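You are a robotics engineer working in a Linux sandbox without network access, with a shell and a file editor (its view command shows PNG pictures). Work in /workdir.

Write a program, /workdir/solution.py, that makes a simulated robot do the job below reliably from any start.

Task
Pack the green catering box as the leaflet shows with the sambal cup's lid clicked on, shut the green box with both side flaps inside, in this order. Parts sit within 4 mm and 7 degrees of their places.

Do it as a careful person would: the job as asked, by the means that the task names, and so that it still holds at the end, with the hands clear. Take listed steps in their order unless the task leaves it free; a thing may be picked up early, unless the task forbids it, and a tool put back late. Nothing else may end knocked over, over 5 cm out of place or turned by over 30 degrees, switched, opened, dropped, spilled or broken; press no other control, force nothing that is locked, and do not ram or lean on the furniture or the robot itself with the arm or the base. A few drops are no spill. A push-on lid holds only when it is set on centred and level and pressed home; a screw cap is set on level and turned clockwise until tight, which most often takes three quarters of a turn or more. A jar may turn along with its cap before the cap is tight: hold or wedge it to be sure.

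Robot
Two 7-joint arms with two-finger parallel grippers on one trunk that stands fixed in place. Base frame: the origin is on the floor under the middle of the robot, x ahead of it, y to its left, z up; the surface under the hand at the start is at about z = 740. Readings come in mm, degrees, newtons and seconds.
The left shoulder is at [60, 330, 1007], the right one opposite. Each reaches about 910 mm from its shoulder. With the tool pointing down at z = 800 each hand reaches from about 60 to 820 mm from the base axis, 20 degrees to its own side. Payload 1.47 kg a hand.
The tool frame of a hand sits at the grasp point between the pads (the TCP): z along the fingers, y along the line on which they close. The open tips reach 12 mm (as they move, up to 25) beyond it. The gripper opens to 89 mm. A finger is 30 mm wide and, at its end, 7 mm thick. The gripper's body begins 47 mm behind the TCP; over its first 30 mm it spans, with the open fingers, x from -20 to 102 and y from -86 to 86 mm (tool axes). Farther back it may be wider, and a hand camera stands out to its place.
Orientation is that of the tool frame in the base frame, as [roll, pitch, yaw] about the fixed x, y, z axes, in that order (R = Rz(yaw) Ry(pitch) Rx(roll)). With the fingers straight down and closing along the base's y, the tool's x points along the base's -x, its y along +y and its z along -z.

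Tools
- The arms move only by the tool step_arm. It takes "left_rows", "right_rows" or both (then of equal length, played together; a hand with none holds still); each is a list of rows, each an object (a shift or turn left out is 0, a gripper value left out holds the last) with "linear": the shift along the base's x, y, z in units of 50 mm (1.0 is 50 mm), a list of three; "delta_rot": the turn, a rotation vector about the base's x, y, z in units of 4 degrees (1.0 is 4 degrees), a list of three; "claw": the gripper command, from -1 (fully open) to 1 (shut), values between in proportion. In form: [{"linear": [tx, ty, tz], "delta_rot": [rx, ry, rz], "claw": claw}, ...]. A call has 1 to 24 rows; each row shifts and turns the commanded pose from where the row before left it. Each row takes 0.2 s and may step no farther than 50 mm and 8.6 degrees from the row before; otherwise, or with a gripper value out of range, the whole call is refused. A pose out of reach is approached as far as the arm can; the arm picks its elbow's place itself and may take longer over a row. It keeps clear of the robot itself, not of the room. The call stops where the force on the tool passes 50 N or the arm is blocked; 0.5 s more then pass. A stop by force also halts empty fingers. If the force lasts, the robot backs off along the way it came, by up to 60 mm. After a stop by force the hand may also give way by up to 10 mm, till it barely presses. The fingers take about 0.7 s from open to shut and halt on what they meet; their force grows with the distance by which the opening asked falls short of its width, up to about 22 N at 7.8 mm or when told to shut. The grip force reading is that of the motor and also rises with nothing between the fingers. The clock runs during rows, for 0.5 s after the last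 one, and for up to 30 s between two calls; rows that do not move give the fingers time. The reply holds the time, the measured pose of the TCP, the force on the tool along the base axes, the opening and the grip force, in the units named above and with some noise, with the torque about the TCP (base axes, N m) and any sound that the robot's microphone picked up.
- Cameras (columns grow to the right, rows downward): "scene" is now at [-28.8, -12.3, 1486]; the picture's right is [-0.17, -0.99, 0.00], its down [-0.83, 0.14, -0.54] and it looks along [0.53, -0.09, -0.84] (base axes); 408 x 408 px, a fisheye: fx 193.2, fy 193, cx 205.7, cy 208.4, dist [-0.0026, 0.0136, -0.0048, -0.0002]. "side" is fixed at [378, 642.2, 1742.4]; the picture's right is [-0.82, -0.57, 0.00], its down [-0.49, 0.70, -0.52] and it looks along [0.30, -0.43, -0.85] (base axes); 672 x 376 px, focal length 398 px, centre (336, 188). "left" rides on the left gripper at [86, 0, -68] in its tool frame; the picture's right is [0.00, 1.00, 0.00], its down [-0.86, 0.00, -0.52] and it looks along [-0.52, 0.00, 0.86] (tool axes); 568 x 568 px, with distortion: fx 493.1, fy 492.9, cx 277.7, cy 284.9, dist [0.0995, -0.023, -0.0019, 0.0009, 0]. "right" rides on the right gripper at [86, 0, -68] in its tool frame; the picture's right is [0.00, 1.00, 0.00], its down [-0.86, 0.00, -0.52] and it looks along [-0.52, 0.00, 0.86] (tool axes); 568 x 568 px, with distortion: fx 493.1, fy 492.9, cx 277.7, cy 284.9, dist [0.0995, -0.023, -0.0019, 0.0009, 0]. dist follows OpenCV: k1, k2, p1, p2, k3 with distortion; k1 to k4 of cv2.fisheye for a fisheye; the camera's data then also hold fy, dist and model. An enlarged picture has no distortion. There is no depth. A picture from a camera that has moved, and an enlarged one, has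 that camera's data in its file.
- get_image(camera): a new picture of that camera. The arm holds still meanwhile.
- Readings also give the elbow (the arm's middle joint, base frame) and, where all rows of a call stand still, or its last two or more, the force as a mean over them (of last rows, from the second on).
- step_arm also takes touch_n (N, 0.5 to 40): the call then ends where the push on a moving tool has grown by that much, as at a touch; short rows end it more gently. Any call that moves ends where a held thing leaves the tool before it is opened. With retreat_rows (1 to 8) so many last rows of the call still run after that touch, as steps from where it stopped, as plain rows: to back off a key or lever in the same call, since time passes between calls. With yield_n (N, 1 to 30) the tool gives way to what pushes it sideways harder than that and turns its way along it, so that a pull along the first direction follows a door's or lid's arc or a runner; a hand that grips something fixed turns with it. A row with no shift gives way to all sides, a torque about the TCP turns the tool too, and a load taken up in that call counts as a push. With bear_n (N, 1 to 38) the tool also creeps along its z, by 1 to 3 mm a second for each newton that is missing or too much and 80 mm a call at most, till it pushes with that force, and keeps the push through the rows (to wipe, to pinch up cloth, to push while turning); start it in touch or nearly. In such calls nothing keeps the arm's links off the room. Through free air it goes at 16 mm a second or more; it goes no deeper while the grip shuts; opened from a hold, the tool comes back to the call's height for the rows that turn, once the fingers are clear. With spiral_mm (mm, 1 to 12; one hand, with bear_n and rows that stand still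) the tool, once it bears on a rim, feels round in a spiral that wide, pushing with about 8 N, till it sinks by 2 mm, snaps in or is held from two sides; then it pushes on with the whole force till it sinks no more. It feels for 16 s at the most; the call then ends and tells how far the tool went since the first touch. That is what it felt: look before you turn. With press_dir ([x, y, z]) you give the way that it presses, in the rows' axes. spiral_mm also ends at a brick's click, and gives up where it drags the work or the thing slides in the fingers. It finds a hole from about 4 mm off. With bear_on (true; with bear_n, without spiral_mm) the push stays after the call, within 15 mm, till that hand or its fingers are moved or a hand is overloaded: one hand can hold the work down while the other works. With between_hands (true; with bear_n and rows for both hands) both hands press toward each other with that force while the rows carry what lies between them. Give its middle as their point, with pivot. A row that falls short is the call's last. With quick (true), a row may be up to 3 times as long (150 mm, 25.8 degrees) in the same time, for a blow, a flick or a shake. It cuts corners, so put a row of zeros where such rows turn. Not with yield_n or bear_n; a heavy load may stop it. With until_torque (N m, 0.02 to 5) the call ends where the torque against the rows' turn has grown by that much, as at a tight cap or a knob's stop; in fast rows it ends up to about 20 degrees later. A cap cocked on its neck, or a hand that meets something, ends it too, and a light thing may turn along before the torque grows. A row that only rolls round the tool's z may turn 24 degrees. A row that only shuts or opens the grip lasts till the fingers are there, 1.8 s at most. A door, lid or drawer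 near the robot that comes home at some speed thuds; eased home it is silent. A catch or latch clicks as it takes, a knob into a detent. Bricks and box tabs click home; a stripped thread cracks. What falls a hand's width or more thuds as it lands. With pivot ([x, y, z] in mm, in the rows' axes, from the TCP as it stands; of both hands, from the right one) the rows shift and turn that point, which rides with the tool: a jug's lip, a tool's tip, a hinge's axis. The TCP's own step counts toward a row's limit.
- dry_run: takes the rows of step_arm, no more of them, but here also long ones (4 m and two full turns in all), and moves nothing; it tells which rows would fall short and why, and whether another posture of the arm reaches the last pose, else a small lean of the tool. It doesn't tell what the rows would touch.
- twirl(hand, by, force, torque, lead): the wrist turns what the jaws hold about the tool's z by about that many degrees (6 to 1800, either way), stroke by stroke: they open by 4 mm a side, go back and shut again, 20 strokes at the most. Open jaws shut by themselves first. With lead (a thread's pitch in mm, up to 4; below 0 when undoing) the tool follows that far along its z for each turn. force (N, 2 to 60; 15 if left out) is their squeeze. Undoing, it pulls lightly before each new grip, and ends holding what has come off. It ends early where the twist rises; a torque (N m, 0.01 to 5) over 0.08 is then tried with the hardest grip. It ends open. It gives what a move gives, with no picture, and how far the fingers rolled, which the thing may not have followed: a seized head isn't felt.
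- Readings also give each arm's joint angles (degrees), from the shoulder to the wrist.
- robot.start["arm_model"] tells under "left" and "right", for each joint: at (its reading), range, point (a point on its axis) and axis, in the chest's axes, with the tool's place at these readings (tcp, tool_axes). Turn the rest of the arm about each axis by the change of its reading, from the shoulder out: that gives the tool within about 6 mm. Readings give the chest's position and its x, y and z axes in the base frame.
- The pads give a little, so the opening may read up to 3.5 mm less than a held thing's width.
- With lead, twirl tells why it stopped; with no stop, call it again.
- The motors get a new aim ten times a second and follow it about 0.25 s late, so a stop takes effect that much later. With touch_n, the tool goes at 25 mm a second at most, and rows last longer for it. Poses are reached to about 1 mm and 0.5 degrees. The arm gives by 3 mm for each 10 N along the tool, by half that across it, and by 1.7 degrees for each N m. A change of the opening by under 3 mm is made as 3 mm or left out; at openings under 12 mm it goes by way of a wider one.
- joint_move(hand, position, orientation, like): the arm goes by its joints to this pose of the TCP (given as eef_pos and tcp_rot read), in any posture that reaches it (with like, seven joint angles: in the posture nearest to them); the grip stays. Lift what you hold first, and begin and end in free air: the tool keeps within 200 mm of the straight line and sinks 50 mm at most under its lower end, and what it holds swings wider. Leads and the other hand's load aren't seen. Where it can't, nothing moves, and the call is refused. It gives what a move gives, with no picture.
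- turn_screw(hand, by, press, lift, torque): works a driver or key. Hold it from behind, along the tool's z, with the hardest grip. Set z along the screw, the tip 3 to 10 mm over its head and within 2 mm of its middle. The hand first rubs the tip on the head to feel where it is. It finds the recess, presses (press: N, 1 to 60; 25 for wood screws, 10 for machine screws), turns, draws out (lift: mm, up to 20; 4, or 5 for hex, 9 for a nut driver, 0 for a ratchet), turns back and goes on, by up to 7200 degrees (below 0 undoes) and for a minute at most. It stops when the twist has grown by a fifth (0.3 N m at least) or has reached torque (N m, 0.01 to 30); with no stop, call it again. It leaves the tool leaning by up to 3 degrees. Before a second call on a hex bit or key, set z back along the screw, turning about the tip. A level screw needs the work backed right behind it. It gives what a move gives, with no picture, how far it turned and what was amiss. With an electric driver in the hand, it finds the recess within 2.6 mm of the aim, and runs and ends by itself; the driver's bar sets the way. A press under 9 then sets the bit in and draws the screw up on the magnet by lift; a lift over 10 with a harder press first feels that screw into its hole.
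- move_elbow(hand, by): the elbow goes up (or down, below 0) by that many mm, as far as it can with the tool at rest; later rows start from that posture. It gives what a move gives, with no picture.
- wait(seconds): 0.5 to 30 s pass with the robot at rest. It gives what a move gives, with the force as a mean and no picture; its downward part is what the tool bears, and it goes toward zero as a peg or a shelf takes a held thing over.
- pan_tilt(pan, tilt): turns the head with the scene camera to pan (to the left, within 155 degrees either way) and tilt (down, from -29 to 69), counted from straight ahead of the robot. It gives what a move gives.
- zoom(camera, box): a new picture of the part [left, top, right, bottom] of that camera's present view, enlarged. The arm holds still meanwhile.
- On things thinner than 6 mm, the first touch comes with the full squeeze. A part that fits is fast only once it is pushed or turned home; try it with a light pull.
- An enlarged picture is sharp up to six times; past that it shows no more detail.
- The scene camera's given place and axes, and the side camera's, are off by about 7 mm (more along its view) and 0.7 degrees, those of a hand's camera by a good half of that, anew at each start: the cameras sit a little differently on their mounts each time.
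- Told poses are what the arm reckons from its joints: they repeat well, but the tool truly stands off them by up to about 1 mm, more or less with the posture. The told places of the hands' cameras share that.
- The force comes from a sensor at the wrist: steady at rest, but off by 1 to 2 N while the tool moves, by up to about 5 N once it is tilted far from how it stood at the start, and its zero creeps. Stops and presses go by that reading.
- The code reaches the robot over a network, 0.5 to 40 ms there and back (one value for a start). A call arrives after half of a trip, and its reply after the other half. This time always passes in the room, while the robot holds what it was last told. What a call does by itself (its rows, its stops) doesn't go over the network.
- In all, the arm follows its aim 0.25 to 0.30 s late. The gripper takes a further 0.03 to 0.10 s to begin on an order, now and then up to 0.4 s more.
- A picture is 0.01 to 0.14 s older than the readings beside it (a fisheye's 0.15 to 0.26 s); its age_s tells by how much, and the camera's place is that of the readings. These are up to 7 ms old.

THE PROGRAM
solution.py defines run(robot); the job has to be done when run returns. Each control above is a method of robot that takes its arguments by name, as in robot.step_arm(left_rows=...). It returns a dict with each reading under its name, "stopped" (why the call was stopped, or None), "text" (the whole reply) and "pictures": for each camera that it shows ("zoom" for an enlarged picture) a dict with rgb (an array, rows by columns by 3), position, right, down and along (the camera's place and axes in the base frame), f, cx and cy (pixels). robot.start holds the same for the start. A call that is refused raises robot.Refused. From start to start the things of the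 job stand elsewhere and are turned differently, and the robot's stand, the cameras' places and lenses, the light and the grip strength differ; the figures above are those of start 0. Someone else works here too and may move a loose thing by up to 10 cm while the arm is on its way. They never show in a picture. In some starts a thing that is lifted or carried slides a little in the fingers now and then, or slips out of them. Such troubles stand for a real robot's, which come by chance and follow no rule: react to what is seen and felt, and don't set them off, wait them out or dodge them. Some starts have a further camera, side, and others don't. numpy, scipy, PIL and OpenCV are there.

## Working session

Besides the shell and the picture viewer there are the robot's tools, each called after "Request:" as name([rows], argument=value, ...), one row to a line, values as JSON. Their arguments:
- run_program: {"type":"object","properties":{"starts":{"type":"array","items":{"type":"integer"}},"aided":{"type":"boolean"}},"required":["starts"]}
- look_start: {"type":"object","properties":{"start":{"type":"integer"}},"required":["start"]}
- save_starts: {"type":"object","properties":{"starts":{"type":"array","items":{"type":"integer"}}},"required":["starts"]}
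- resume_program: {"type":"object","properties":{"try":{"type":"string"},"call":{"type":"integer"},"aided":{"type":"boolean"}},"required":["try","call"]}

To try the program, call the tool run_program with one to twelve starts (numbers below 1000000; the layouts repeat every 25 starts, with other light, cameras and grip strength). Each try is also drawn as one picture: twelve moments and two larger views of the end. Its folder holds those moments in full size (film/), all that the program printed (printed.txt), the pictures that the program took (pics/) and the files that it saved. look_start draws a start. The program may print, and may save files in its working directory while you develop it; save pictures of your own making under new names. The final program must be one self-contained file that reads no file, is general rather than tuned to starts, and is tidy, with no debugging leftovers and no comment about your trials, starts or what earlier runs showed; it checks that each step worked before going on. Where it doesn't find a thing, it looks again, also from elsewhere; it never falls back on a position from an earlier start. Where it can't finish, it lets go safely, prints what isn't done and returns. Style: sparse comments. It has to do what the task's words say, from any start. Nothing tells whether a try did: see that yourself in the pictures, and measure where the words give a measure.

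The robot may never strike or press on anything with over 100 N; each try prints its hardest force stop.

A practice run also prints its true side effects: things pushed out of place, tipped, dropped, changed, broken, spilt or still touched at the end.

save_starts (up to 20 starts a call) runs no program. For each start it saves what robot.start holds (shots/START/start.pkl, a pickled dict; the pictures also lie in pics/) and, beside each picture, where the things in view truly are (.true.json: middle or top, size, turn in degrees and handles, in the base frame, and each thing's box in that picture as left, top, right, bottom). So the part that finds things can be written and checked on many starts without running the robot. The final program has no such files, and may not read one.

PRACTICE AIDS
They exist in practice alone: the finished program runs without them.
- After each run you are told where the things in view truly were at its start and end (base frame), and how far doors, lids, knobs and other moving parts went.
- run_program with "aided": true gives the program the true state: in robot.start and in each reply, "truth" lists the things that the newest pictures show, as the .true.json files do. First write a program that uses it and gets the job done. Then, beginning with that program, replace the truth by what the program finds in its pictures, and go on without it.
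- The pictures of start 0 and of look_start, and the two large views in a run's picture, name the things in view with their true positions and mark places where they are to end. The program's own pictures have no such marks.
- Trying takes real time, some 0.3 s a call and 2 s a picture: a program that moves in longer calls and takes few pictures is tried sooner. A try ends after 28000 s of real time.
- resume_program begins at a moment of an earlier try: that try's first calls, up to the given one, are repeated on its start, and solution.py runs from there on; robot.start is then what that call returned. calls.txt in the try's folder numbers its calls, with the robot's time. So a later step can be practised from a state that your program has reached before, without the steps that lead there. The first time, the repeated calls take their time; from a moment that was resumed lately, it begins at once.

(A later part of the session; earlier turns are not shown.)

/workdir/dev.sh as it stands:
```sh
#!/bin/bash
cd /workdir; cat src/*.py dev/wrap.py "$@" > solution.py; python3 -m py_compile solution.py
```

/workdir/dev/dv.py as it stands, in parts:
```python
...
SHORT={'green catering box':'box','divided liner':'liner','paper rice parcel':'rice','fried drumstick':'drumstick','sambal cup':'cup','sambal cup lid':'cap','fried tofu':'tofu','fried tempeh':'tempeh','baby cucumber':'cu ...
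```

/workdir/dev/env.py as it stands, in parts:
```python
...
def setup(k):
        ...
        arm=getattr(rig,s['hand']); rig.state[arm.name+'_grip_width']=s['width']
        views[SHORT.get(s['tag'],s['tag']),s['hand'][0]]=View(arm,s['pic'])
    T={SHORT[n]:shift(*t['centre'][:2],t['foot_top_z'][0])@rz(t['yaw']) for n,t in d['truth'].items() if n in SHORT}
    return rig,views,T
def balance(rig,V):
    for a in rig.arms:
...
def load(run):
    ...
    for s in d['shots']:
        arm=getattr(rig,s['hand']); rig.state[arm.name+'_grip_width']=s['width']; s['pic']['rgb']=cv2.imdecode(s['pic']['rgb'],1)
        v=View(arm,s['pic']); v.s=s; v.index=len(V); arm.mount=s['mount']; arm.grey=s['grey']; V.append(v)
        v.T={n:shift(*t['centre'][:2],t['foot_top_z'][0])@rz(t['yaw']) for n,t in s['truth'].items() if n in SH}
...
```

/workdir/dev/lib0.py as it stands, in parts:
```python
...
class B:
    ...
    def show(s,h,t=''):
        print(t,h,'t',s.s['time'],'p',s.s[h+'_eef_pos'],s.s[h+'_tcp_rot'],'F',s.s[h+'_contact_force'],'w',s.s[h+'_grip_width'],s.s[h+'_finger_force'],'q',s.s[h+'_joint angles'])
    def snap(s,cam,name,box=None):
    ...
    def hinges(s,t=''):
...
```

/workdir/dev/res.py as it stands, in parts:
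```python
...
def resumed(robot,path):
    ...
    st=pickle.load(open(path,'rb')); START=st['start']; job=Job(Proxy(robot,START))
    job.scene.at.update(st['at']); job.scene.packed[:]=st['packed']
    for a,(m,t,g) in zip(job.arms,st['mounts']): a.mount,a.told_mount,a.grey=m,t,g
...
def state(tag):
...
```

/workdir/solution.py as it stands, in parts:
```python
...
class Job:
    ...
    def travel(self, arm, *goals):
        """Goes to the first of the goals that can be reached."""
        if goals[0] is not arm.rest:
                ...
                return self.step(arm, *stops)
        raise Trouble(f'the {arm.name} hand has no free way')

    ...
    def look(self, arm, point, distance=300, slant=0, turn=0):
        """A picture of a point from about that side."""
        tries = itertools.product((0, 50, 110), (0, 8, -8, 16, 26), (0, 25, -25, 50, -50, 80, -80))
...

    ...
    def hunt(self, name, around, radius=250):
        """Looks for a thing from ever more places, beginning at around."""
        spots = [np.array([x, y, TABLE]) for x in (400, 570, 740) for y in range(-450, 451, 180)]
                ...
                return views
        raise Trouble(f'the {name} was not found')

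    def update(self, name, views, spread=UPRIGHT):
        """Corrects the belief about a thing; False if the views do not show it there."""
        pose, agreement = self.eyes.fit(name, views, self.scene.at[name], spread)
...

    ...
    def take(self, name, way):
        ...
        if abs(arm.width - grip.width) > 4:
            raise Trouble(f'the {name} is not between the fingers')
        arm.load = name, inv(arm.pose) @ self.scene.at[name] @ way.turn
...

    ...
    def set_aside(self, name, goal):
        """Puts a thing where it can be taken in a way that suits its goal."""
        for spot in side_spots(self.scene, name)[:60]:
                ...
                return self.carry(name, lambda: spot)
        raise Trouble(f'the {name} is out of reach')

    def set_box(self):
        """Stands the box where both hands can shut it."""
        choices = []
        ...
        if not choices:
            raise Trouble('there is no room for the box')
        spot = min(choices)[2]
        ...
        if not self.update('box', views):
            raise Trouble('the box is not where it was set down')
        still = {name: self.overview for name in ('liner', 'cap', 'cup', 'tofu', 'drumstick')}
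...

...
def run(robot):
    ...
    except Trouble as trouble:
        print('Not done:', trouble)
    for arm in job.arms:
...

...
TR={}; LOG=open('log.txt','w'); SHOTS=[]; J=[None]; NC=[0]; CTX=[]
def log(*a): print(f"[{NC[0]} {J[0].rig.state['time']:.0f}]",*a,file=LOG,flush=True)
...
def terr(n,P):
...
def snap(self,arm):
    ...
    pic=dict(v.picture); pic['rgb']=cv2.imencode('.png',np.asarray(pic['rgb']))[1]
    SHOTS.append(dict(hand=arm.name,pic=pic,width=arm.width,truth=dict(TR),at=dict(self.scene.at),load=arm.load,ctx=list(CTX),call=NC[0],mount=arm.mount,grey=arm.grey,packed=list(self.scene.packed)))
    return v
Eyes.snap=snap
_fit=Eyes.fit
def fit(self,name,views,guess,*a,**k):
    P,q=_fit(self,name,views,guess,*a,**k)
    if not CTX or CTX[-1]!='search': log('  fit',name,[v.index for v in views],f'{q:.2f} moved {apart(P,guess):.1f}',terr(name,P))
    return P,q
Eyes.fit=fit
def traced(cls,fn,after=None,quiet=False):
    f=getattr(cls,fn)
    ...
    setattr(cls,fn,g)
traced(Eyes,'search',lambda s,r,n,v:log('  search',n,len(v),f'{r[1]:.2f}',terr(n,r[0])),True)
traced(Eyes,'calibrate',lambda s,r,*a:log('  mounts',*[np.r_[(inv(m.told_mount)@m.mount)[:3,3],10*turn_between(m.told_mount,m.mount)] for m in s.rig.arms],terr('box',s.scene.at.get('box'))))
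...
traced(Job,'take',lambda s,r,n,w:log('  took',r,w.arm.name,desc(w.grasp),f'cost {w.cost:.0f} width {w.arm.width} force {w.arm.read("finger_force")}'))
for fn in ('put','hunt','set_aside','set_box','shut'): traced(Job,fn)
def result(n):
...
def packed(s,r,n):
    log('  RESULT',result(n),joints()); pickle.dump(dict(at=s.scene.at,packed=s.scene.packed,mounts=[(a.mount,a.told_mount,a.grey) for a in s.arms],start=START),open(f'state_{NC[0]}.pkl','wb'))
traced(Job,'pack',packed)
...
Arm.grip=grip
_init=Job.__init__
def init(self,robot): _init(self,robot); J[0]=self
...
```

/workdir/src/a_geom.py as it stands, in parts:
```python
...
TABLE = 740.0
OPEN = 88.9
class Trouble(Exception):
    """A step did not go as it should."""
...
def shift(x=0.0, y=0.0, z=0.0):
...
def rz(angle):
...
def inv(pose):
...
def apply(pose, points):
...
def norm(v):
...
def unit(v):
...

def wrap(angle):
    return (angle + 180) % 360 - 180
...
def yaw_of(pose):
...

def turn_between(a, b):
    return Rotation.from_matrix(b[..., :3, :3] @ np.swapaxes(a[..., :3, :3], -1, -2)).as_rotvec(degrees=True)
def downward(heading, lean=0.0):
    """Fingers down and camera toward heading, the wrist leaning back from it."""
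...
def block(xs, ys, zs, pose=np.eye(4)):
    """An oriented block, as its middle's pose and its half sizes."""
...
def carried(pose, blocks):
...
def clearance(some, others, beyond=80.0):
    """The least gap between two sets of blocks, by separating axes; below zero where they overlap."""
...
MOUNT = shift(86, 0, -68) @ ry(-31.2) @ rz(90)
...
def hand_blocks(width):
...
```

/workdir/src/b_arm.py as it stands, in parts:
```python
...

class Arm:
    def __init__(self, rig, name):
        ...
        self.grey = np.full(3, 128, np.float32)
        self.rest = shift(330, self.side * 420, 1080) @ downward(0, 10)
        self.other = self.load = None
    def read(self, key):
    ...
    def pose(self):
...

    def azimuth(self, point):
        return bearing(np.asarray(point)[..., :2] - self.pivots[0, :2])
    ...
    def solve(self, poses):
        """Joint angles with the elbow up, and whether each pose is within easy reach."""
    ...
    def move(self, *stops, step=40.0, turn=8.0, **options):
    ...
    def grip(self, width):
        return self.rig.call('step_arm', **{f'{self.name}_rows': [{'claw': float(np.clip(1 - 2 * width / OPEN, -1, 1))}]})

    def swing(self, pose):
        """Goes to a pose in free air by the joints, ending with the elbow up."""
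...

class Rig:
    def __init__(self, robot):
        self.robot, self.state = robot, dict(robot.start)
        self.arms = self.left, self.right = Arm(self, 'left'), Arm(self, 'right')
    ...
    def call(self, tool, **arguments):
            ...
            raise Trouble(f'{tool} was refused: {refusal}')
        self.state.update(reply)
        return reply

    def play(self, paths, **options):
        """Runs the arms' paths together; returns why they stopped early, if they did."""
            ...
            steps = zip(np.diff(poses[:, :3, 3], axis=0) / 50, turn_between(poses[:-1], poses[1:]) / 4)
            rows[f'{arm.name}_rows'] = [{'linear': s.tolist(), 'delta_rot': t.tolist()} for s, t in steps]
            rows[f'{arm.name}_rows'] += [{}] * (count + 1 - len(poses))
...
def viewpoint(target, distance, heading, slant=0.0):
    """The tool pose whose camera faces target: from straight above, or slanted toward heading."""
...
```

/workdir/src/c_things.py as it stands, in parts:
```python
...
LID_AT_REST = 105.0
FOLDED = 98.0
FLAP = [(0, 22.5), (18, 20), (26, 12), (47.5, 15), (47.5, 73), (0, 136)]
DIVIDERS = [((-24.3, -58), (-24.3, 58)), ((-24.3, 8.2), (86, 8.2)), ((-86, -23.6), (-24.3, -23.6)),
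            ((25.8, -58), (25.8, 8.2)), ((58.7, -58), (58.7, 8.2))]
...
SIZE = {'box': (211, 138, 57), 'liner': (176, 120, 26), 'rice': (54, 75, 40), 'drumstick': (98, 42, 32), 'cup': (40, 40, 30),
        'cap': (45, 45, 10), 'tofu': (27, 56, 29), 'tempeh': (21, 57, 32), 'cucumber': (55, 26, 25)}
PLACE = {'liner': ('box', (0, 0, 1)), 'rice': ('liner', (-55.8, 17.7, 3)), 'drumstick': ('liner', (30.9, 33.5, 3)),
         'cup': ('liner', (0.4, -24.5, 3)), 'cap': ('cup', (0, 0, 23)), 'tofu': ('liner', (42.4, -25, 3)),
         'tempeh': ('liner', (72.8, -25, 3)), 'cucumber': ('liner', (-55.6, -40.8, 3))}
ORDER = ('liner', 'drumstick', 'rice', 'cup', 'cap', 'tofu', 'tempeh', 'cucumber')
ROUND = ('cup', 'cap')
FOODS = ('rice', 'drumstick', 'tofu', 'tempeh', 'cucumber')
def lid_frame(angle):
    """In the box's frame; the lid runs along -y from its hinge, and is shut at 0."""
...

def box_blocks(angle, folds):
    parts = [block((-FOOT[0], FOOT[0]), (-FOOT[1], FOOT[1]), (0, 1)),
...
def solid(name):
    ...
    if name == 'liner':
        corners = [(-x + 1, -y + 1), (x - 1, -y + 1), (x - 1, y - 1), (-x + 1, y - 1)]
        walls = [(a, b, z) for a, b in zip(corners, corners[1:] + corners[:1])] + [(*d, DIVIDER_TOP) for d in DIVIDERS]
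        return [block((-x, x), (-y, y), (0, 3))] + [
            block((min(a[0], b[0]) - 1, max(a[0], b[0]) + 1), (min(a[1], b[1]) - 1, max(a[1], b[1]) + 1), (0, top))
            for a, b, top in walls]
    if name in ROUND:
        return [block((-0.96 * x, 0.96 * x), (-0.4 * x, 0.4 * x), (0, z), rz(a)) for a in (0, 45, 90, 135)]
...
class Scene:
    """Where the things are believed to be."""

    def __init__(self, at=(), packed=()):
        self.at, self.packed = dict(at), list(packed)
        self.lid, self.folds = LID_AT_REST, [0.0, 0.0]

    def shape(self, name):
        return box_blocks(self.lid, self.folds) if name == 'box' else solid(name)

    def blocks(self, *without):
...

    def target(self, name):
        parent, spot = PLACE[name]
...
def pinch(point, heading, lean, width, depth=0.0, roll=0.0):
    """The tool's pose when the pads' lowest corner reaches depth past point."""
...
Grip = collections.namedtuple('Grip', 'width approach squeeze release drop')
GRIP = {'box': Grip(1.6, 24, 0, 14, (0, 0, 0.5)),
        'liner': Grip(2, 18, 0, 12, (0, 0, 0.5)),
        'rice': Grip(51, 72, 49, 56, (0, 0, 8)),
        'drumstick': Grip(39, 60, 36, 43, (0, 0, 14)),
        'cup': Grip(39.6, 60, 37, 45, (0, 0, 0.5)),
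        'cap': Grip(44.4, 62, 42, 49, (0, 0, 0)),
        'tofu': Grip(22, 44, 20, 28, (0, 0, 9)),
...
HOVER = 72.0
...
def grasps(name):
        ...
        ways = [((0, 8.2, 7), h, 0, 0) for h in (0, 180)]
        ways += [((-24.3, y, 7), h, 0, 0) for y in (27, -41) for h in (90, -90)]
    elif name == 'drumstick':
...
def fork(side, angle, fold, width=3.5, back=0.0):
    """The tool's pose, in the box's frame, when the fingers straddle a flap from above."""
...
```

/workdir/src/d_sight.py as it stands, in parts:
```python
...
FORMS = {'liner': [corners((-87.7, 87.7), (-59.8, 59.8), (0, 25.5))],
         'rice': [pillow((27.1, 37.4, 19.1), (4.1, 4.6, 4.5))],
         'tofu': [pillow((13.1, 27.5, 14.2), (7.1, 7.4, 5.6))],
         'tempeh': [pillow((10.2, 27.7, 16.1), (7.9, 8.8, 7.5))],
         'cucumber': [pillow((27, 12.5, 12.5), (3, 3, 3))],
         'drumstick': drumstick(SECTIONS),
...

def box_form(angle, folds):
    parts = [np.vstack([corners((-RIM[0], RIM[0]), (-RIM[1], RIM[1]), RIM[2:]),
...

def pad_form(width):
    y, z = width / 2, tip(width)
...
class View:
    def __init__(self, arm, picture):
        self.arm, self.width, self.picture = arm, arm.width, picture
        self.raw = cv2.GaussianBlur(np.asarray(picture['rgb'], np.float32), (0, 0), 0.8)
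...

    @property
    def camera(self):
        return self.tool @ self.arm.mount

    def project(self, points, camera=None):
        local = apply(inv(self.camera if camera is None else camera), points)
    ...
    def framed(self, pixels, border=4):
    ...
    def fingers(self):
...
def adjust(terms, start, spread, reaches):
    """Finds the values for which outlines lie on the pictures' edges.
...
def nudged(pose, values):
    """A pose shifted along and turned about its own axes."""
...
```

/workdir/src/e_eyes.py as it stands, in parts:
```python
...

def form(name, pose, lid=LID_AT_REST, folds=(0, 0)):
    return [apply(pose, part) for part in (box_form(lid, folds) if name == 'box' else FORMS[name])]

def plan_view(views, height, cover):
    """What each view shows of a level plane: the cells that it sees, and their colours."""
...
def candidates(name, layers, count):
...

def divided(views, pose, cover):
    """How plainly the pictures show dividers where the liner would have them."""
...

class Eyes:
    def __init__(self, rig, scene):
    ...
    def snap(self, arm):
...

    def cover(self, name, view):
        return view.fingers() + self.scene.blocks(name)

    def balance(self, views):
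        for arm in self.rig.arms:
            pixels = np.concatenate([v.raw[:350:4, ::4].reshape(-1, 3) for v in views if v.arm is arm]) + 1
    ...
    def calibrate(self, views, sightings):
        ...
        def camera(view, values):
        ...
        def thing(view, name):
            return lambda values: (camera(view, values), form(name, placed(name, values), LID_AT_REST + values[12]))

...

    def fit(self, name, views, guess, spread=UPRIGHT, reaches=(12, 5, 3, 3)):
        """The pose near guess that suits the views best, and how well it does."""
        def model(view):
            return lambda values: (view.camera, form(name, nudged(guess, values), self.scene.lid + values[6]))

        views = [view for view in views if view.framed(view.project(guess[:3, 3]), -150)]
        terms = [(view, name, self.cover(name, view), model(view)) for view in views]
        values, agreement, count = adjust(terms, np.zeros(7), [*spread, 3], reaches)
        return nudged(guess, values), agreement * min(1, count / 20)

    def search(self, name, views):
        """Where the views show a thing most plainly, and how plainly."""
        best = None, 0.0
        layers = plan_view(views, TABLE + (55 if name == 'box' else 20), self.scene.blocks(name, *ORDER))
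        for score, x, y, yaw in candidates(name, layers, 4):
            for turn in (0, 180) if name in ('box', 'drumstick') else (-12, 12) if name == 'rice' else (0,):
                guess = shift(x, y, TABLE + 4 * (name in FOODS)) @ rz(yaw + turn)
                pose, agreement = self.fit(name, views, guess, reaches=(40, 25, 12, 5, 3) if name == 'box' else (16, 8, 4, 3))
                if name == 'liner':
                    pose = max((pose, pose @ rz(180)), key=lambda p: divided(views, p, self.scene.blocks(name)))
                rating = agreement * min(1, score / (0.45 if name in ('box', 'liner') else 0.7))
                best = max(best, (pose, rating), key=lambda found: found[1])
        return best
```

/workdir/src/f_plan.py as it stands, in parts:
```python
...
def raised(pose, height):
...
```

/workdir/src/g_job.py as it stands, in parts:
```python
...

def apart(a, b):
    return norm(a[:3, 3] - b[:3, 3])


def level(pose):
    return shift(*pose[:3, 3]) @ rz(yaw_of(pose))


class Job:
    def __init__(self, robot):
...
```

```bash
cd /workdir; python3 - <<'E'
def sub(path,old,new):
    s=open(path).read(); assert s.count(old)==1,(path,old,s.count(old)); open(path,'w').write(s.replace(old,new))
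def between(path,a,b,new):
    s=open(path).read(); i=s.index(a); j=s.index(b,i) if b else len(s); open(path,'w').write(s[:i]+new+s[j:])
between('src/c_things.py','DIVIDERS =','SIZE =','''DIVIDERS = [((-23.7, -58), (-23.7, 58)), ((-23.7, 8.2), (86, 8.2)), ((-86, -23.6), (-23.7, -23.6)),
            ((26.3, -58), (26.3, 8.2)), ((59, -58), (59, 8.2))]
EDGES = [(-86.7, -58.8), (86.7, -58.8), (86.7, 58.8), (-86.7, 58.8)]
WALLS = [(a, b, 19.3) for a, b in DIVIDERS] + [(a, b, 25.5) for a, b in zip(EDGES, EDGES[1:] + EDGES[:1])]
''')
between('src/c_things.py',"        corners = [(-x + 1","    if name in ROUND:",'''        return [block((-x, x), (-y, y), (0, 3))] + [
            block((min(a[0], b[0]) - 1, max(a[0], b[0]) + 1), (min(a[1], b[1]) - 1, max(a[1], b[1]) + 1), (0, top))
            for a, b, top in WALLS]
''')
sub('src/c_things.py',"((-24.3, y, 7), h, 0, 0)","((-23.7, y, 7), h, 0, 0)")
sub('src/c_things.py',"self.lid, self.folds = LID_AT_REST, [0.0, 0.0]","self.hinges = np.array([LID_AT_REST, 0, 0])")
sub('src/c_things.py',"box_blocks(self.lid, self.folds)","box_blocks(*self.hinges)")
sub('src/c_things.py',"def box_blocks(angle, folds)","def box_blocks(angle, *folds)")
sub('src/c_things.py','''    """Where the things are believed to be."""''','''    """Where the things are believed to be, and the angles of the box's lid and flaps."""''')
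sub('src/c_things.py','''    def target(self, name):''','''    def move(self, name, pose):
        if name == 'box':
            self.at.update({inside: pose @ inv(self.at[name]) @ self.at[inside] for inside in self.packed})
        self.at[name] = pose

    def target(self, name):''')
sub('src/d_sight.py',"def box_form(angle, folds)","def box_form(angle, *folds)")
sub('src/d_sight.py','''def pad_form(width):''','''def wall_form(eye):
    """The faces of the liner's dividers, and the inner ones of its sides, that are turned to the eye."""
    faces = []
    for a, b, top in WALLS:
        normal = unit(np.subtract(b, a))[::-1] * (-1, 1)
        ahead = (eye[:2] - a) @ normal
        if (abs(ahead) if (a, b) in DIVIDERS else ahead) > 0.15 * eye[2]:
            faces.append(np.array([(*(end + np.sign(ahead) * normal), z) for end in (a, b) for z in (4.2, top)]))
    return faces


def pad_form(width):''')
sub('src/d_sight.py',"self.arm, self.width, self.picture = arm, arm.width, picture","self.arm, self.width, self.load, self.picture = arm, arm.width, arm.load, picture\n        self.near = carried(arm.other.pose, hand_blocks(arm.other.width) + arm.other.burden)")
sub('src/b_arm.py','''    def azimuth(self, point):''','''    @property
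    def burden(self):
        return carried(self.load.pose, self.load.shape) if self.load else []

    def azimuth(self, point):''')
sub('src/b_arm.py',"shift(330, self.side * 420, 1080) @ downward(0, 10)","viewpoint([430, 0, 790], 580, 90 * self.side, -51)")
sub('src/b_arm.py','''class Arm:''','''Load = collections.namedtuple('Load', 'name pose shape')


class Arm:''')
sub('src/b_arm.py','''

class Rig:''','''
    def straighten(self):
        """Brings the elbow back up if it has drifted aside."""
        if abs(self.read('joint angles')[2]) > 12:
            self.rig.call('move_elbow', hand=self.name, by=200)


class Rig:''')
E
python3 - <<'E'
exec(open('/workdir/dev/env.py').read())
rig,V=load('018_start6')
for a in rig.arms: print(a.rest[:3,3],a.solve(a.rest),(a.rest@MOUNT)[:3,3],apply(a.rest,(0,0,-290)))
v=V[45]; print(v.s['truth']['cap'],v.s['truth']['cup'],V[27].s['truth']['drumstick'])
E
```

```text
[ 430.   346.8 1120.2] (array([[-15.3, -17.7,   0. , 111. ,  19.1,  91.9,  74.5]]), array([ True])) [ 430.   450.7 1155. ] [ 430.  445. 1393.]
[ 430.  -346.8 1120.2] (array([[-15.3, -17.7,   0. , 111. ,  19.1,  91.9,  74.5]]), array([ True])) [ 430.  -450.7 1155. ] [ 430. -445. 1393.]
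{'name': 'sambal cup lid', 'centre': [441.0, -5.0, 816.0], 'size': [45.0, 45.0, 10.0], 'yaw': 30.0, 'tilt': 1, 'foot_top_z': [811.0, 821.0]} {'name': 'sambal cup', 'centre': [440.0, -4.0, 758.0], 'size': [40.0, 40.0, 30.0], 'yaw': 6.0, 'tilt': 0, 'foot_top_z': [743.0, 773.0]} {'name': 'fried drumstick', 'centre': [499.0, -32.0, 827.0], 'size': [98.0, 42.0, 32.0], 'yaw': -90.0, 'tilt': 0, 'foot_top_z': [810.0, 843.0]}
```

```bash
cd /workdir; cat > dev/ed.py <<'E'
def sub(path,old,new):
    path='/workdir/'+path; s=open(path).read(); assert s.count(old)==1,(path,old,s.count(old)); open(path,'w').write(s.replace(old,new))
def between(path,a,b,new):
    path='/workdir/'+path; s=open(path).read(); i=s.index(a); j=s.index(b,i) if b else len(s); open(path,'w').write(s[:i]+new+s[j:])
E
python3 - <<'E'
exec(open('/workdir/dev/ed.py').read())
sub('src/b_arm.py',"790], 580, 90","790], 610, 90")
between('src/e_eyes.py','def form(','def plan_view','''def form(name, pose, hinges):
    return [apply(pose, part) for part in (box_form(*hinges) if name == 'box' else FORMS[name])]


''')
between('src/e_eyes.py','def divided(','class Eyes','''# How far a fit may stray from its guess: along and about the thing's own axes.
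UPRIGHT = (30, 30, 0.01, 0.01, 0.01, 20)
ANY_LEVEL = (30, 30, 2, 0.01, 0.01, 20)
ANY_WAY = (10, 10, 6, 10, 10, 10)

Fit = collections.namedtuple('Fit', 'agreement pose hinges')


''')
between('src/e_eyes.py','    def cover(self','    def balance','''    def cover(self, name, view):
        load = carried(view.tool @ view.load.pose, view.load.shape) if view.load and view.load.name != name else []
        return view.fingers() + view.near + load + self.scene.blocks(name)

''')
sub('src/e_eyes.py',"form(name, placed(name, values), LID_AT_REST + values[12]))","form(name, placed(name, values), self.scene.hinges + (values[12], 0, 0)))")
between('src/e_eyes.py','    def fit(self','','''    def fit(self, name, views, guess, spread=UPRIGHT, reaches=(12, 5, 3, 3)):
        """The pose near guess that suits the views best."""
        def model(view, parts):
            return lambda values: (view.camera, [apply(nudged(guess, values), part) for part in parts])

        def box(view):
            return lambda values: (view.camera, form('box', nudged(guess, values), self.scene.hinges + values[6:]))

        terms = []
        for view in views:
            if not view.framed(view.project(guess[:3, 3]), -250):
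                continue
            cover = self.cover(name, view)
            if name == 'liner':
                boxed = 'box' in self.scene.at and apart(guess, self.scene.at['box']) < 30
                terms += [(view, name, cover, model(view, [FORMS[name][0][1::2]] if boxed else FORMS[name])),
                          (view, 'walls', cover + carried(guess, solid(name)[1:]),
                           model(view, wall_form(apply(inv(guess), view.camera[:3, 3]))))]
            else:
                terms.append((view, name, cover, box(view) if name == 'box' else model(view, FORMS[name])))
        spread = [*spread, 3, 5, 5] if name == 'box' else spread
        values, agreement, count = adjust(terms, np.zeros(len(spread)), spread, reaches)
        return Fit(agreement * min(1, count / 20), nudged(guess, values), values[6:])

    def search(self, name, views):
        """Where the views show a thing most plainly."""
        fits = [Fit(0.0, None, None)]
        layers = plan_view(views, TABLE + (55 if name == 'box' else 20), self.scene.blocks(name, *ORDER))
        for score, x, y, yaw in candidates(name, layers, 4):
            for turn in (0, 180) if name in ('box', 'liner', 'drumstick') else (-12, 12) if name == 'rice' else (0,):
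                guess = shift(x, y, TABLE + 4 * (name in FOODS)) @ rz(yaw + turn)
                fit = self.fit(name, views, guess, reaches=(40, 25, 12, 5, 3) if name == 'box' else (16, 8, 4, 3))
                fits.append(fit._replace(agreement=fit.agreement * min(1, score / (0.45 if name in ('box', 'liner') else 0.7))))
        return max(fits, key=lambda fit: fit.agreement)
''')
sub('src/a_geom.py','''def wrap(angle):''','''def apart(a, b):
    return norm(a[:3, 3] - b[:3, 3])


def wrap(angle):''')
sub('src/a_geom.py','''def turn_between(''','''def tilt_of(pose):
    return np.degrees(np.arccos(np.clip(pose[2, 2], -1, 1)))


def level(pose):
    return shift(*pose[:3, 3]) @ rz(yaw_of(pose))


def turn_between(''')
sub('src/g_job.py','''def apart(a, b):
    return norm(a[:3, 3] - b[:3, 3])


def level(pose):
    return shift(*pose[:3, 3]) @ rz(yaw_of(pose))


''','')
sub('dev/env.py',"rig.state[arm.name+'_grip_width']=s['width']; s['pic']","rig.state[arm.name+'_grip_width']=s['width']; arm.load=s['load'] and Load(s['load'][0],s['load'][1],Scene().shape(s['load'][0])); s['pic']")
sub('dev/env.py',"v=View(arm,s['pic']); v.s=s;","v=View(arm,s['pic']); v.near=s.get('near',[]); v.s=s;")
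sub('dev/env.py',"views[SHORT.get(s['tag'],s['tag']),s['hand'][0]]=View(arm,s['pic'])","v=views[SHORT.get(s['tag'],s['tag']),s['hand'][0]]=View(arm,s['pic']); v.near=[]")
E
cat > dev/r3.py <<'E'
exec(open('/workdir/dev/env.py').read())
def err(P,T): return f"{(P[:3,3]-T[:3,3])@level(P)[:3,:3]} {(yaw_of(P)-yaw_of(T)+90)%180-90:.1f} t{tilt_of(P):.0f}"
for run in sys.argv[1:]:
    rig,V=load(run)
    for v in V:
        if v.s['ctx'][-1:]==['put'] and v.load.name!='box':
            n=v.load.name; sc=Scene({k:p for k,p in v.s['at'].items() if k!=n},v.s['packed']); sc.hinges[0]=107; E=Eyes(rig,sc)
            g=V[v.index-1]; f0=E.fit(n,[g],g.tool@v.load.pose,(4,4,.01,.01,.01,4),(12,5,3,3)); held=inv(g.tool)@f0.pose
            f1=E.fit(n,[g],g.tool@held,ANY_WAY,(20,10,5,3,3)); f2=E.fit(n,[v],v.tool@held,ANY_WAY,(20,10,5,3,3)); d=inv(inv(g.tool)@f1.pose)@inv(v.tool)@f2.pose
            print(n,f'q {f0.agreement:.2f} {f1.agreement:.2f} {f2.agreement:.2f}','vs plan',(inv(v.load.pose)@held)[:3,3],'free',(inv(f0.pose)@f1.pose)[:3,3],turn_between(f0.pose,f1.pose),'slide',d[:3,3],turn_between(np.eye(4),d),'| err',err(v.tool@held,v.T[n]))
            for t in [PLACE[n][0]]+['box']:
                f=E.fit(t,[v],sc.at[t],(4,4,.01,.01,.01,2),(16,8,3,3)); print('     ',t,f'{f.agreement:.2f}',err(f.pose,v.T[t]),end='')
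            print()
E
python3 dev/r3.py 018_start6 018_start11
```

```text
liner q 0.61 0.70 0.79 vs plan [ 0.3  0.4 -0. ] free [ 1.2 -0.7  0.9] [ 1.3  0.9 -0.6] slide [-0.  -0.1  0.3] [-0.1 -0.  -0.1] | err [-0.6  0.6 -0.3] 0.0 t0
      box 0.00 [ 1.   1.1 -0. ] 0.1 t0      box 0.00 [ 1.   1.1 -0. ] 0.1 t0
drumstick q 0.56 0.66 0.72 vs plan [-0. -1.  0.] free [-1.3  1.2 -1.9] [ 2.7 -3.9  0.4] slide [ 1.  -0.7  1.2] [-2.3 -0.8 -0.2] | err [0.4 1.  2.2] 0.5 t0
      liner 0.66 [-0.1 -0.1 -0. ] -0.6 t0      box 0.95 [-0.   1.1  0. ] 0.2 t0
rice q 0.61 0.73 0.56 vs plan [-1.1  2.9  0. ] free [-0.1  1.  -1.5] [-2.9 -7.   0.6] slide [-0.2 -0.7 -0.6] [-1.8 -0.3  0.8] | err [-0.7  2.8  0. ] -0.3 t0
      liner 0.83 [-0.6 -1.2 -0. ] 0.6 t0      box 0.99 [ 0.3 -1.1  0. ] 0.1 t0
cup q 0.62 0.85 0.91 vs plan [0.7 0.1 0. ] free [-1.  -0.1  2.8] [1.3 1.7 0.6] slide [ 1.4  0.  -1. ] [-0.1 -0.7 -1.2] | err [-0.4  2.2  0.2] 84.8 t0
      liner 0.67 [-0.4  1.  -0. ] 0.3 t0      box 0.91 [0.9 2.1 0. ] 0.3 t0
cap q 0.68 0.84 0.82 vs plan [-0.1  0.6  0. ] free [0.2 0.1 0.1] [-1.5 -0.2 -1.7] slide [-1.2  0.   1.2] [-0.4  1.   2.4] | err [-0.5  1.8  0.3] 60.0 t0
      cup 0.89 [-0.7  1.9  1.3] 88.2 t0      box 0.93 [0.8 1.2 0. ] -0.0 t0
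tofu q 0.48 0.59 0.63 vs plan [ 0.3 -0.3  0. ] free [ 0.4 -8.5 -3.4] [ 0.8 -0.9  4.6] slide [-1.2  0.4 -2.2] [-2.1  0.6 -3.1] | err [2.5 2.2 1.9] -2.8 t1
      liner 0.65 [ 1.1  2.  -0. ] -0.5 t0      box 0.99 [1.6 1.4 0. ] 0.1 t0
tempeh q 0.68 0.78 0.90 vs plan [-0.6 -0.4 -0. ] free [-0.1 -2.5 -2.3] [0.9 2.9 0.1] slide [ 1.   1.9 -1.4] [-2.2 -3.   0.6] | err [0.4 1.8 3.7] -1.5 t0
      liner 0.54 [-0.5  2.4 -0. ] -0.2 t0      box 0.99 [1.1 2.1 0. ] -0.1 t0
cucumber q 0.72 0.75 0.83 vs plan [ 0.3  0.6 -0. ] free [ 0.5 -0.1 -0.3] [ 0.7 -0.6 -0.3] slide [-2.  -0.1  1.6] [ 1.6 -1.   1.2] | err [-1.  1.  1.] -1.2 t0
      liner 0.52 [-1.   1.4 -0. ] -0.6 t0      box 0.77 [-0.6  1.6  0. ] -0.2 t0
liner q 0.60 0.76 0.79 vs plan [-1.7  0.2 -0. ] free [-0.9  1.2  1.9] [-0.5 -1.8 -0.4] slide [-0.3  3.2  4. ] [ 2.7  0.6 -0.7] | err [ 1.4 -1.2 -0.4] 0.1 t0
      box 0.00 [ 0.8 -0.3 -0. ] 0.3 t0      box 0.00 [ 0.8 -0.3 -0. ] 0.3 t0
drumstick q 0.53 0.63 0.75 vs plan [-0.2 -0.1  0. ] free [-1.2  1.4 -2.3] [ 4.6 -3.   0.6] slide [ 0.7 -0.1  0.2] [-0.2  0.7  0.4] | err [ 1.2 -2.4  1.3] -0.9 t0
      liner 0.77 [ 1.7 -2.9 -0. ] -0.2 t0      box 0.97 [ 2.4 -2.  -0. ] 0.4 t0
rice q 0.69 0.71 0.66 vs plan [-0.3  0.1  0. ] free [ 0.9 -0.8 -0.7] [-2.6  2.5 -0.1] slide [-1.2 -2.  -4.1] [3.3 3.6 2.3] | err [ 1.1 -1.3 -1.2] -2.7 t0
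      liner 0.76 [-1.4  0.  -0. ] -0.4 t0      box 0.98 [ 0.7 -1.2 -0. ] -1.0 t0
cup q 0.62 0.90 0.88 vs plan [0.7 0.5 0. ] free [1.6 0.2 1. ] [-3.1  1.  -1.8] slide [-1.2 -0.1  1. ] [-0.1  0.5  1.3] | err [-1.4 -1.2  0.2] 50.3 t1
      liner 0.62 [-0.2 -0.5 -0. ] -0.1 t0      box 0.98 [-0.2  0.3 -0. ] -0.2 t0
cap q 0.71 0.83 0.89 vs plan [ 0.3 -0.1  0. ] free [0.2 0.3 0.3] [-4.5 -2.4 -0. ] slide [0.5 0.2 0.9] [5.2 1.9 1.3] | err [-0.8  1.8  0.2] 12.9 t0
      cup 0.67 [-0.6  2.   0.6] 47.5 t0      box 1.00 [-0.9  1.9 -0. ] -0.3 t0
```

```bash
cd /workdir; cat > src/g_job.py <<'E'


# ---------------------------------------------------------------- the job

SEEN = 0.5
TRIES = 5


class Job:
    def __init__(self, robot):
        self.rig, self.scene = Rig(robot), Scene()
        self.arms, self.eyes = self.rig.arms, Eyes(self.rig, self.scene)
        self.overview, self.done = [], []

    # ------------------------------------------------------------ getting about

    def way_to(self, arm, goal):
        obstacles = self.scene.obstacles() + carried(arm.other.pose, hand_blocks(OPEN) + arm.other.burden)
        return route(arm, arm.pose, goal, hand_blocks(arm.width) + arm.burden, obstacles, self.scene.at.get('box', shift(450)))

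    def travel(self, arm, *goals):
        """Goes to the first of the goals that can be reached."""
        if goals[0] is not arm.rest:
            self.park(arm.other)
        for goal in np.array(goals)[arm.solve(goals)[1]][:6]:
            stops = self.way_to(arm, goal)
            if stops:
                self.step(arm, *stops)
                return arm.straighten()
        raise Trouble(f'the {arm.name} hand has no free way')

    def step(self, arm, *stops, **options):
        stopped = arm.move(*stops, **options)
        if stopped and arm.load and 'left the tool' in stopped:
            self.lose(arm)
        if stopped:
            raise Trouble(stopped)

    def settle(self, arm, goal):
        for _ in range(2):
            if apart(arm.pose, goal) > 0.4:
                self.step(arm, goal)

    def park(self, arm):
        if apart(arm.pose, arm.rest) > 20:
            self.travel(arm, arm.rest)

    def back_off(self, arm):
        height = TABLE + HOVER + 45 - arm.pose[2, 3]
        if height > 5:
            self.step(arm, raised(arm.pose, height), step=20)

    # ------------------------------------------------------------ looking

    def look(self, arm, point, distance=300, slant=0, turn=0):
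        """A picture of a point from about that side."""
        tries = itertools.product((0, 50, 110), (0, 8, -8, 16, 26), (0, 25, -25, 50, -50, 80, -80))
        poses = [viewpoint(point, distance + d, arm.azimuth(point) + turn + t, slant + s)
                 for d, s, t in sorted(tries, key=lambda k: k[0] / 4 + 2 * abs(k[1]) + abs(k[2]) / 3)]
        obstacles = self.scene.obstacles()
        self.travel(arm, *[pose for pose in poses if clearance(carried(pose, hand_blocks(OPEN)), obstacles, 25) > 20])
        if arm.width < OPEN - 5:
            arm.grip(OPEN)
        return self.eyes.snap(arm)

    def survey(self):
        left, right = self.arms
        for arm in self.arms:
            arm.swing(viewpoint([420, arm.side * 250, TABLE], 500, 0))
        views = self.overview = [self.eyes.snap(arm) for arm in self.arms]
        rounds = [{arm: viewpoint([x, arm.side * 280, TABLE], 500, 0, slant) for arm in self.arms}
                  for x, slant in ((590, 12), (690, 3))]
        rounds += [{left: viewpoint([450, 0, TABLE], 500, -30), right: right.rest},
                   {left: left.rest, right: viewpoint([720, 0, TABLE], 480, 25, 5)}]
        for goals in rounds:
            self.rig.play({arm: arm.path([arm.pose, goal]) for arm, goal in goals.items()})
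            views += [self.eyes.snap(arm) for arm, goal in goals.items() if goal is not arm.rest]
        self.eyes.balance(views)
        self.eyes.calibrate(views[:4], {})
        for _ in range(2):
            for name in THINGS:
                if name not in self.scene.at:
                    self.accept(name, self.eyes.search(name, views), 0.6)
            self.eyes.calibrate(views[:4], {name: views for name in self.scene.at if name != 'rice'})
        for name in THINGS:
            if name not in self.scene.at:
                self.hunt(name, np.array([560, 0, TABLE]), 520)

    def free_arm(self, point):
        """The empty hand that is best placed to look at a point."""
        return min(self.arms, key=lambda arm: 1e4 * bool(arm.load) - arm.side * point[1] + 0.15 * norm(arm.pose[:3, 3] - point))

    def hunt(self, name, around, radius=250):
        """Looks for a thing from ever more places, beginning at around."""
        spots = [np.array([x, y, TABLE]) for x in (400, 570, 740) for y in range(-450, 451, 180)]
        spots = sorted((spot for spot in spots if norm(spot - around) < radius + 130), key=lambda spot: norm(spot - around))
        views = []
        for spot, slant in [(around, 25), (around, 0)] + [(spot, slant) for slant in (0, 25) for spot in spots]:
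            try:
                views.append(self.look(self.free_arm(spot), [*spot[:2], TABLE], 420, slant))
            except Trouble:
                continue
            if len(views) > 1 and self.accept(name, self.eyes.search(name, views), 0.6):
                return
        raise Trouble(f'the {name} was not found')

    def accept(self, name, fit, enough=SEEN):
        if fit.agreement > enough:
            self.scene.move(name, fit.pose)
            if name == 'box':
                self.scene.hinges += fit.hinges
        return fit.agreement > enough

    def update(self, name, views, spread=UPRIGHT):
        """Corrects the belief about a thing; False if the views do not show it there."""
        return self.accept(name, self.eyes.fit(name, views, self.scene.at[name], spread))

    def middle(self, name):
        return apply(self.scene.at[name], (0, 0, SIZE[name][2] / 2))

    def look_into_box(self):
        point = self.middle('box') - (20, 0, 0)
        arm = min(self.arms, key=lambda arm: 1e4 * bool(arm.load) + norm(arm.pose[:3, 3] - point))
        return [self.look(arm, point, 280, slant, turn * arm.side) for slant, turn in ((20, -25), (0, 30))]

    def inspect(self):
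        """Takes stock of the box and of what is in it; returns what is not seen there."""
        views = self.look_into_box()
        if not self.update('box', views):
            self.hunt('box', self.middle('box'))
            views = self.look_into_box()
            self.update('box', views)
        shown = [name for name in self.scene.packed if name != 'cup' or 'cap' not in self.scene.packed]
        return [name for name in shown if not self.update(name, views, UPRIGHT if name == 'liner' else ANY_LEVEL)]

    # ------------------------------------------------------------ handling

    def take(self, name, way):
        """Lifts a thing; False if it is no longer where the way was planned for."""
        arm, grip, hold = way.arm, GRIP[name], way.turn @ way.grasp
        before = self.scene.at[name]
        views = [self.look(arm, self.middle(name), 400 if name == 'box' else 300, 25 if tilt_of(hold) < 165 else 0)]
        if not self.update(name, views) or apart(before, self.scene.at[name]) > 10:
            return False
        arm.grip(grip.approach)
        self.travel(arm, hover(self.scene.at[name], hold))
        views.append(self.eyes.snap(arm))
        if name != 'box' and self.eyes.fit(name, views[1:], self.scene.at[name], ANY_LEVEL).agreement < 0.4:
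            return False
        if not self.update(name, views, ANY_LEVEL if name in FOODS else UPRIGHT):
            return False
        goal = self.scene.at[name] @ hold
        self.step(arm, raised(goal, 45))
        self.step(arm, goal, step=10, touch_n=5)
        self.settle(arm, goal)
        arm.grip(grip.squeeze)
        if abs(arm.width - grip.width) > 4 or arm.read('finger_force') < 1:
            arm.grip(grip.approach)
            raise Trouble(f'the {name} is not between the fingers')
        arm.load = Load(name, inv(arm.pose) @ self.scene.at.pop(name) @ way.turn, self.scene.shape(name))
        if name in self.scene.packed:
            self.scene.packed.remove(name)
        self.eyes.snap(arm)
        self.step(arm, hover(arm.pose @ arm.load.pose, inv(arm.load.pose)), step=20)
        return True

    def lose(self, arm):
        name, pose = arm.load.name, level(arm.pose @ arm.load.pose)
        self.scene.at[name], arm.load = raised(pose, TABLE - pose[2, 3]), None
        raise Trouble(f'the {name} slipped out of the fingers')

    def put(self, arm, spot=None):
        """Sets the load down in its place, or else at a spot on the table."""
        name, grip = arm.load.name, GRIP[arm.load.name]

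        def aim():
            return self.scene.target(name) @ shift(*grip.drop) if spot is None else raised(spot, 1)

        self.travel(arm, hover(aim(), inv(arm.load.pose)))
        view = self.eyes.snap(arm)
        if spot is None:
            if not self.update('box', [self.eyes.snap(arm.other) if name == 'liner' else view], NEARBY):
                raise Trouble('the box is not where it was')
            if name != 'liner':
                self.update(PLACE[name][0], [view], NEARBY)
        goal = aim() @ inv(arm.load.pose)
        self.step(arm, raised(goal, 30))
        self.settle(arm, raised(goal, 30))
        if arm.move(goal, step=10, touch_n=5) and arm.pose[2, 3] - goal[2, 3] > 8:
            raise Trouble(f'the {name} met something on its way down')
        if name == 'cap':
            self.press(arm, 25)
        self.scene.at[name] = self.scene.target(name) if spot is None else spot
        self.scene.packed += [name] * (spot is None)
        arm.grip(grip.release)
        arm.load = None
        self.step(arm, raised(arm.pose, HOVER), step=20)

    def press(self, arm, force):
        return self.rig.call('step_arm', **{f'{arm.name}_rows': [{}] * 8}, bear_n=force, press_dir=[0, 0, -1])

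    def carry(self, name, spot=None):
        holder = next((arm for arm in self.arms if arm.load), None)
        while not holder:
            goal = self.scene.target(name) if spot is None else spot
            ways = transfers(self.arms, self.scene, name, goal) or transfers(self.arms, self.scene, name, goal, 3)
            if not ways:
                self.set_aside(name, goal)
            elif self.take(name, ways[0]):
                holder = ways[0].arm
            else:
                raise Trouble(f'the {name} is not where it was')
        self.put(holder, spot)

    def set_aside(self, name, goal):
        """Puts a thing where it can be taken in a way that suits its goal."""
        for spot in side_spots(self.scene, name)[:60]:
            then = Scene({**self.scene.at, name: spot}, self.scene.packed)
            if transfers(self.arms, self.scene, name, spot, enough=1) and transfers(self.arms, then, name, goal, enough=1):
                return self.carry(name, spot)
        raise Trouble(f'the {name} is out of reach')

    def insist(self, name, action):
        """Repeats an action on a thing until it works, looking for the thing anew after each mishap."""
        for left in reversed(range(TRIES)):
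            try:
                return action()
            except Trouble as trouble:
                if not left:
                    raise
                print(f'Trying again: {trouble}')
            for arm in self.arms:
                self.back_off(arm)
            if name in self.scene.at:
                self.hunt(name, self.middle(name))
            elif name != 'box':
                self.inspect()

    # ------------------------------------------------------------ the steps

    def set_box(self):
        """Stands the box where both hands can shut it."""
        choices = []
        for spot in itertools.islice(box_spots(self.arms, self.scene), 5):
            if spot is self.scene.at['box'] or transfers(self.arms, self.scene, 'box', spot, enough=1):
                choices.append((hard_things(self.arms, self.scene, spot), len(choices), spot))
                if not choices[-1][0]:
                    break
        if not choices:
            raise Trouble('there is no room for the box')
        spot = min(choices)[2]
        if spot is not self.scene.at['box']:
            self.insist('box', lambda: self.carry('box', spot))
        first = self.free_arm(self.middle('box'))
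        views = [self.look(arm, self.middle('box'), 380, 0, turn) for arm in (first, first.other) for turn in (-70, 0, 70)]
        if not self.update('box', views):
            raise Trouble('the box is not where it was set down')
        still = {name: self.overview for name in ('liner', 'cap', 'cup', 'tofu', 'drumstick')}
        self.eyes.calibrate(views + self.overview[:4], {'box': views, **still})

    def pack(self, name):
        self.carry(name)
        self.inspect()

    def shut(self):
        box, lid = self.scene.at['box'], self.scene.hinges[0]
        for arm, fold in zip(self.arms, self.scene.hinges[1:]):
            side = -arm.side
            arm.grip(25)
            self.step(arm, *self.way_to(arm, box @ fork(side, lid, fold, 25, 70)))
            self.eyes.snap(arm)
            self.step(arm, box @ fork(side, lid, fold, 25), step=20, touch_n=4)
            arm.grip(3.5)
            self.rig.play({arm: np.array([arm.pose] + [box @ fork(side, lid, f) for f in np.linspace(fold, FOLDED, 15)])})
            self.eyes.snap(arm)
        self.rig.right.grip(0)
        self.rig.play({arm: np.array([arm.pose] + [box @ fork(-arm.side, a, FOLDED) for a in np.linspace(lid, 48, 17)[1:]])
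                       for arm in self.arms})
        for arm in self.arms:
            arm.grip(14)
        self.rig.play({arm: arm.path([arm.pose, arm.pose @ shift(z=-70)], 15) for arm in self.arms})
        self.scene.hinges[:] = 48, 92, 92
        for arm in self.arms:
            self.eyes.snap(arm)
        for arm in self.arms:
            self.park(arm)
        for arm in self.arms:
            self.eyes.snap(arm)
        arm = self.rig.right
        arm.grip(0)
        way = [box @ shift(*apply(lid_frame(a), (0, -125, 0))) @ pinch((0, 15.5, 0), 90, 0, 0) for a in np.linspace(70, 2, 18)]
        self.travel(arm, way[0])
        self.rig.play({arm: np.array([arm.pose] + way[1:])})
        self.press(arm, 4)
        self.scene.hinges[:] = 0, 97, 97
        self.back_off(arm)
        self.look_into_box()


def run(robot):
    job = Job(robot)
    try:
        job.survey()
        job.set_box()
        for name in ORDER:
            job.insist(name, lambda: job.pack(name))
        job.shut()
        for arm in job.arms:
            job.park(arm)
    except Trouble as trouble:
        print('Not done:', trouble)
E
python3 - <<'E'
exec(open('/workdir/dev/ed.py').read())
sub('src/c_things.py',"ROUND = (","THINGS = ('box',) + ORDER\nROUND = (")
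sub('src/c_things.py',"        if name == 'box':\n            self.at.update","        if name == 'box' and self.packed:\n            self.at.update")
sub('src/c_things.py',"'cap': Grip(44.4, 62, 42, 49, (0, 0, 0))","'cap': Grip(44.4, 62, 37, 49, (0, 0, 8))")
sub('src/c_things.py',"'cup': Grip(39.6, 60, 37,","'cup': Grip(39.6, 60, 36,")
sub('src/e_eyes.py',"ANY_WAY =","NEARBY = (3, 3, 0.01, 0.01, 0.01, 1)\nANY_WAY =")
sub('src/b_arm.py',"        self.state.update(reply)\n","        self.state.update(reply)\n        self.heard += str(reply.get('heard', ''))\n")
sub('src/b_arm.py',"self.robot, self.state = robot, dict(robot.start)","self.robot, self.state, self.heard = robot, dict(robot.start), ''")
between('dev/wrap.py','_fit=Eyes.fit','def traced','''_fit=Eyes.fit
def fit(self,name,views,guess,*a,**k):
    f=_fit(self,name,views,guess,*a,**k)
    if not CTX or CTX[-1]!='search': log('  fit',name,[v.index for v in views],f'{f.agreement:.2f} moved {apart(f.pose,guess):.1f}',terr(name,f.pose),self.scene.hinges+f.hinges if name=='box' else '')
    return f
Eyes.fit=fit
''')
sub('dev/wrap.py',"f'{r[1]:.2f}',terr(n,r[0])","f'{r[0]:.2f}',terr(n,r[1])")
sub('dev/wrap.py',"load=arm.load,","load=arm.load and tuple(arm.load[:2]),near=v.near,hinges=self.scene.hinges.copy(),")
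sub('dev/wrap.py',"packed=list(self.scene.packed)))\n","packed=list(self.scene.packed)))\n    if arm.load and arm.load.name in TR: log('  held',v.index,terr(arm.load.name,v.tool@arm.load.pose),'tilt',TR[arm.load.name].get('tilt'),arm.width,arm.read('finger_force'))\n")
sub('dev/wrap.py',"for fn in ('put','hunt','set_aside','set_box','shut'):","for fn in ('put','hunt','set_aside','set_box','shut','inspect'):")
sub('dev/wrap.py',"pickle.dump(dict(at=s.scene.at,","pickle.dump(dict(at=s.scene.at,hinges=s.scene.hinges,")
sub('dev/wrap.py',"_init=Job.__init__","""_str=Arm.straighten
def straighten(self):
    a=self.read('joint angles'); P=self.pose; _str(self)
    if abs(a[2])>12: log('  elbow',self.name,a[2],'->',self.read('joint angles')[2],f'{apart(P,self.pose):.1f}')
Arm.straighten=straighten
_press=Job.press
def press(self,arm,f):
    z=arm.pose[:3,3]; r=_press(self,arm,f); log('  press',f,arm.pose[:3,3]-z,arm.read('contact_force'),arm.width,r.get('heard')); return r
Job.press=press
_init=Job.__init__""")
sub('dev/res.py',"job.scene.packed[:]=st['packed']","job.scene.packed[:]=st['packed']; job.scene.hinges[:]=st.get('hinges',(107,0,0))")
E
./dev.sh
```

```text
(no output)
```

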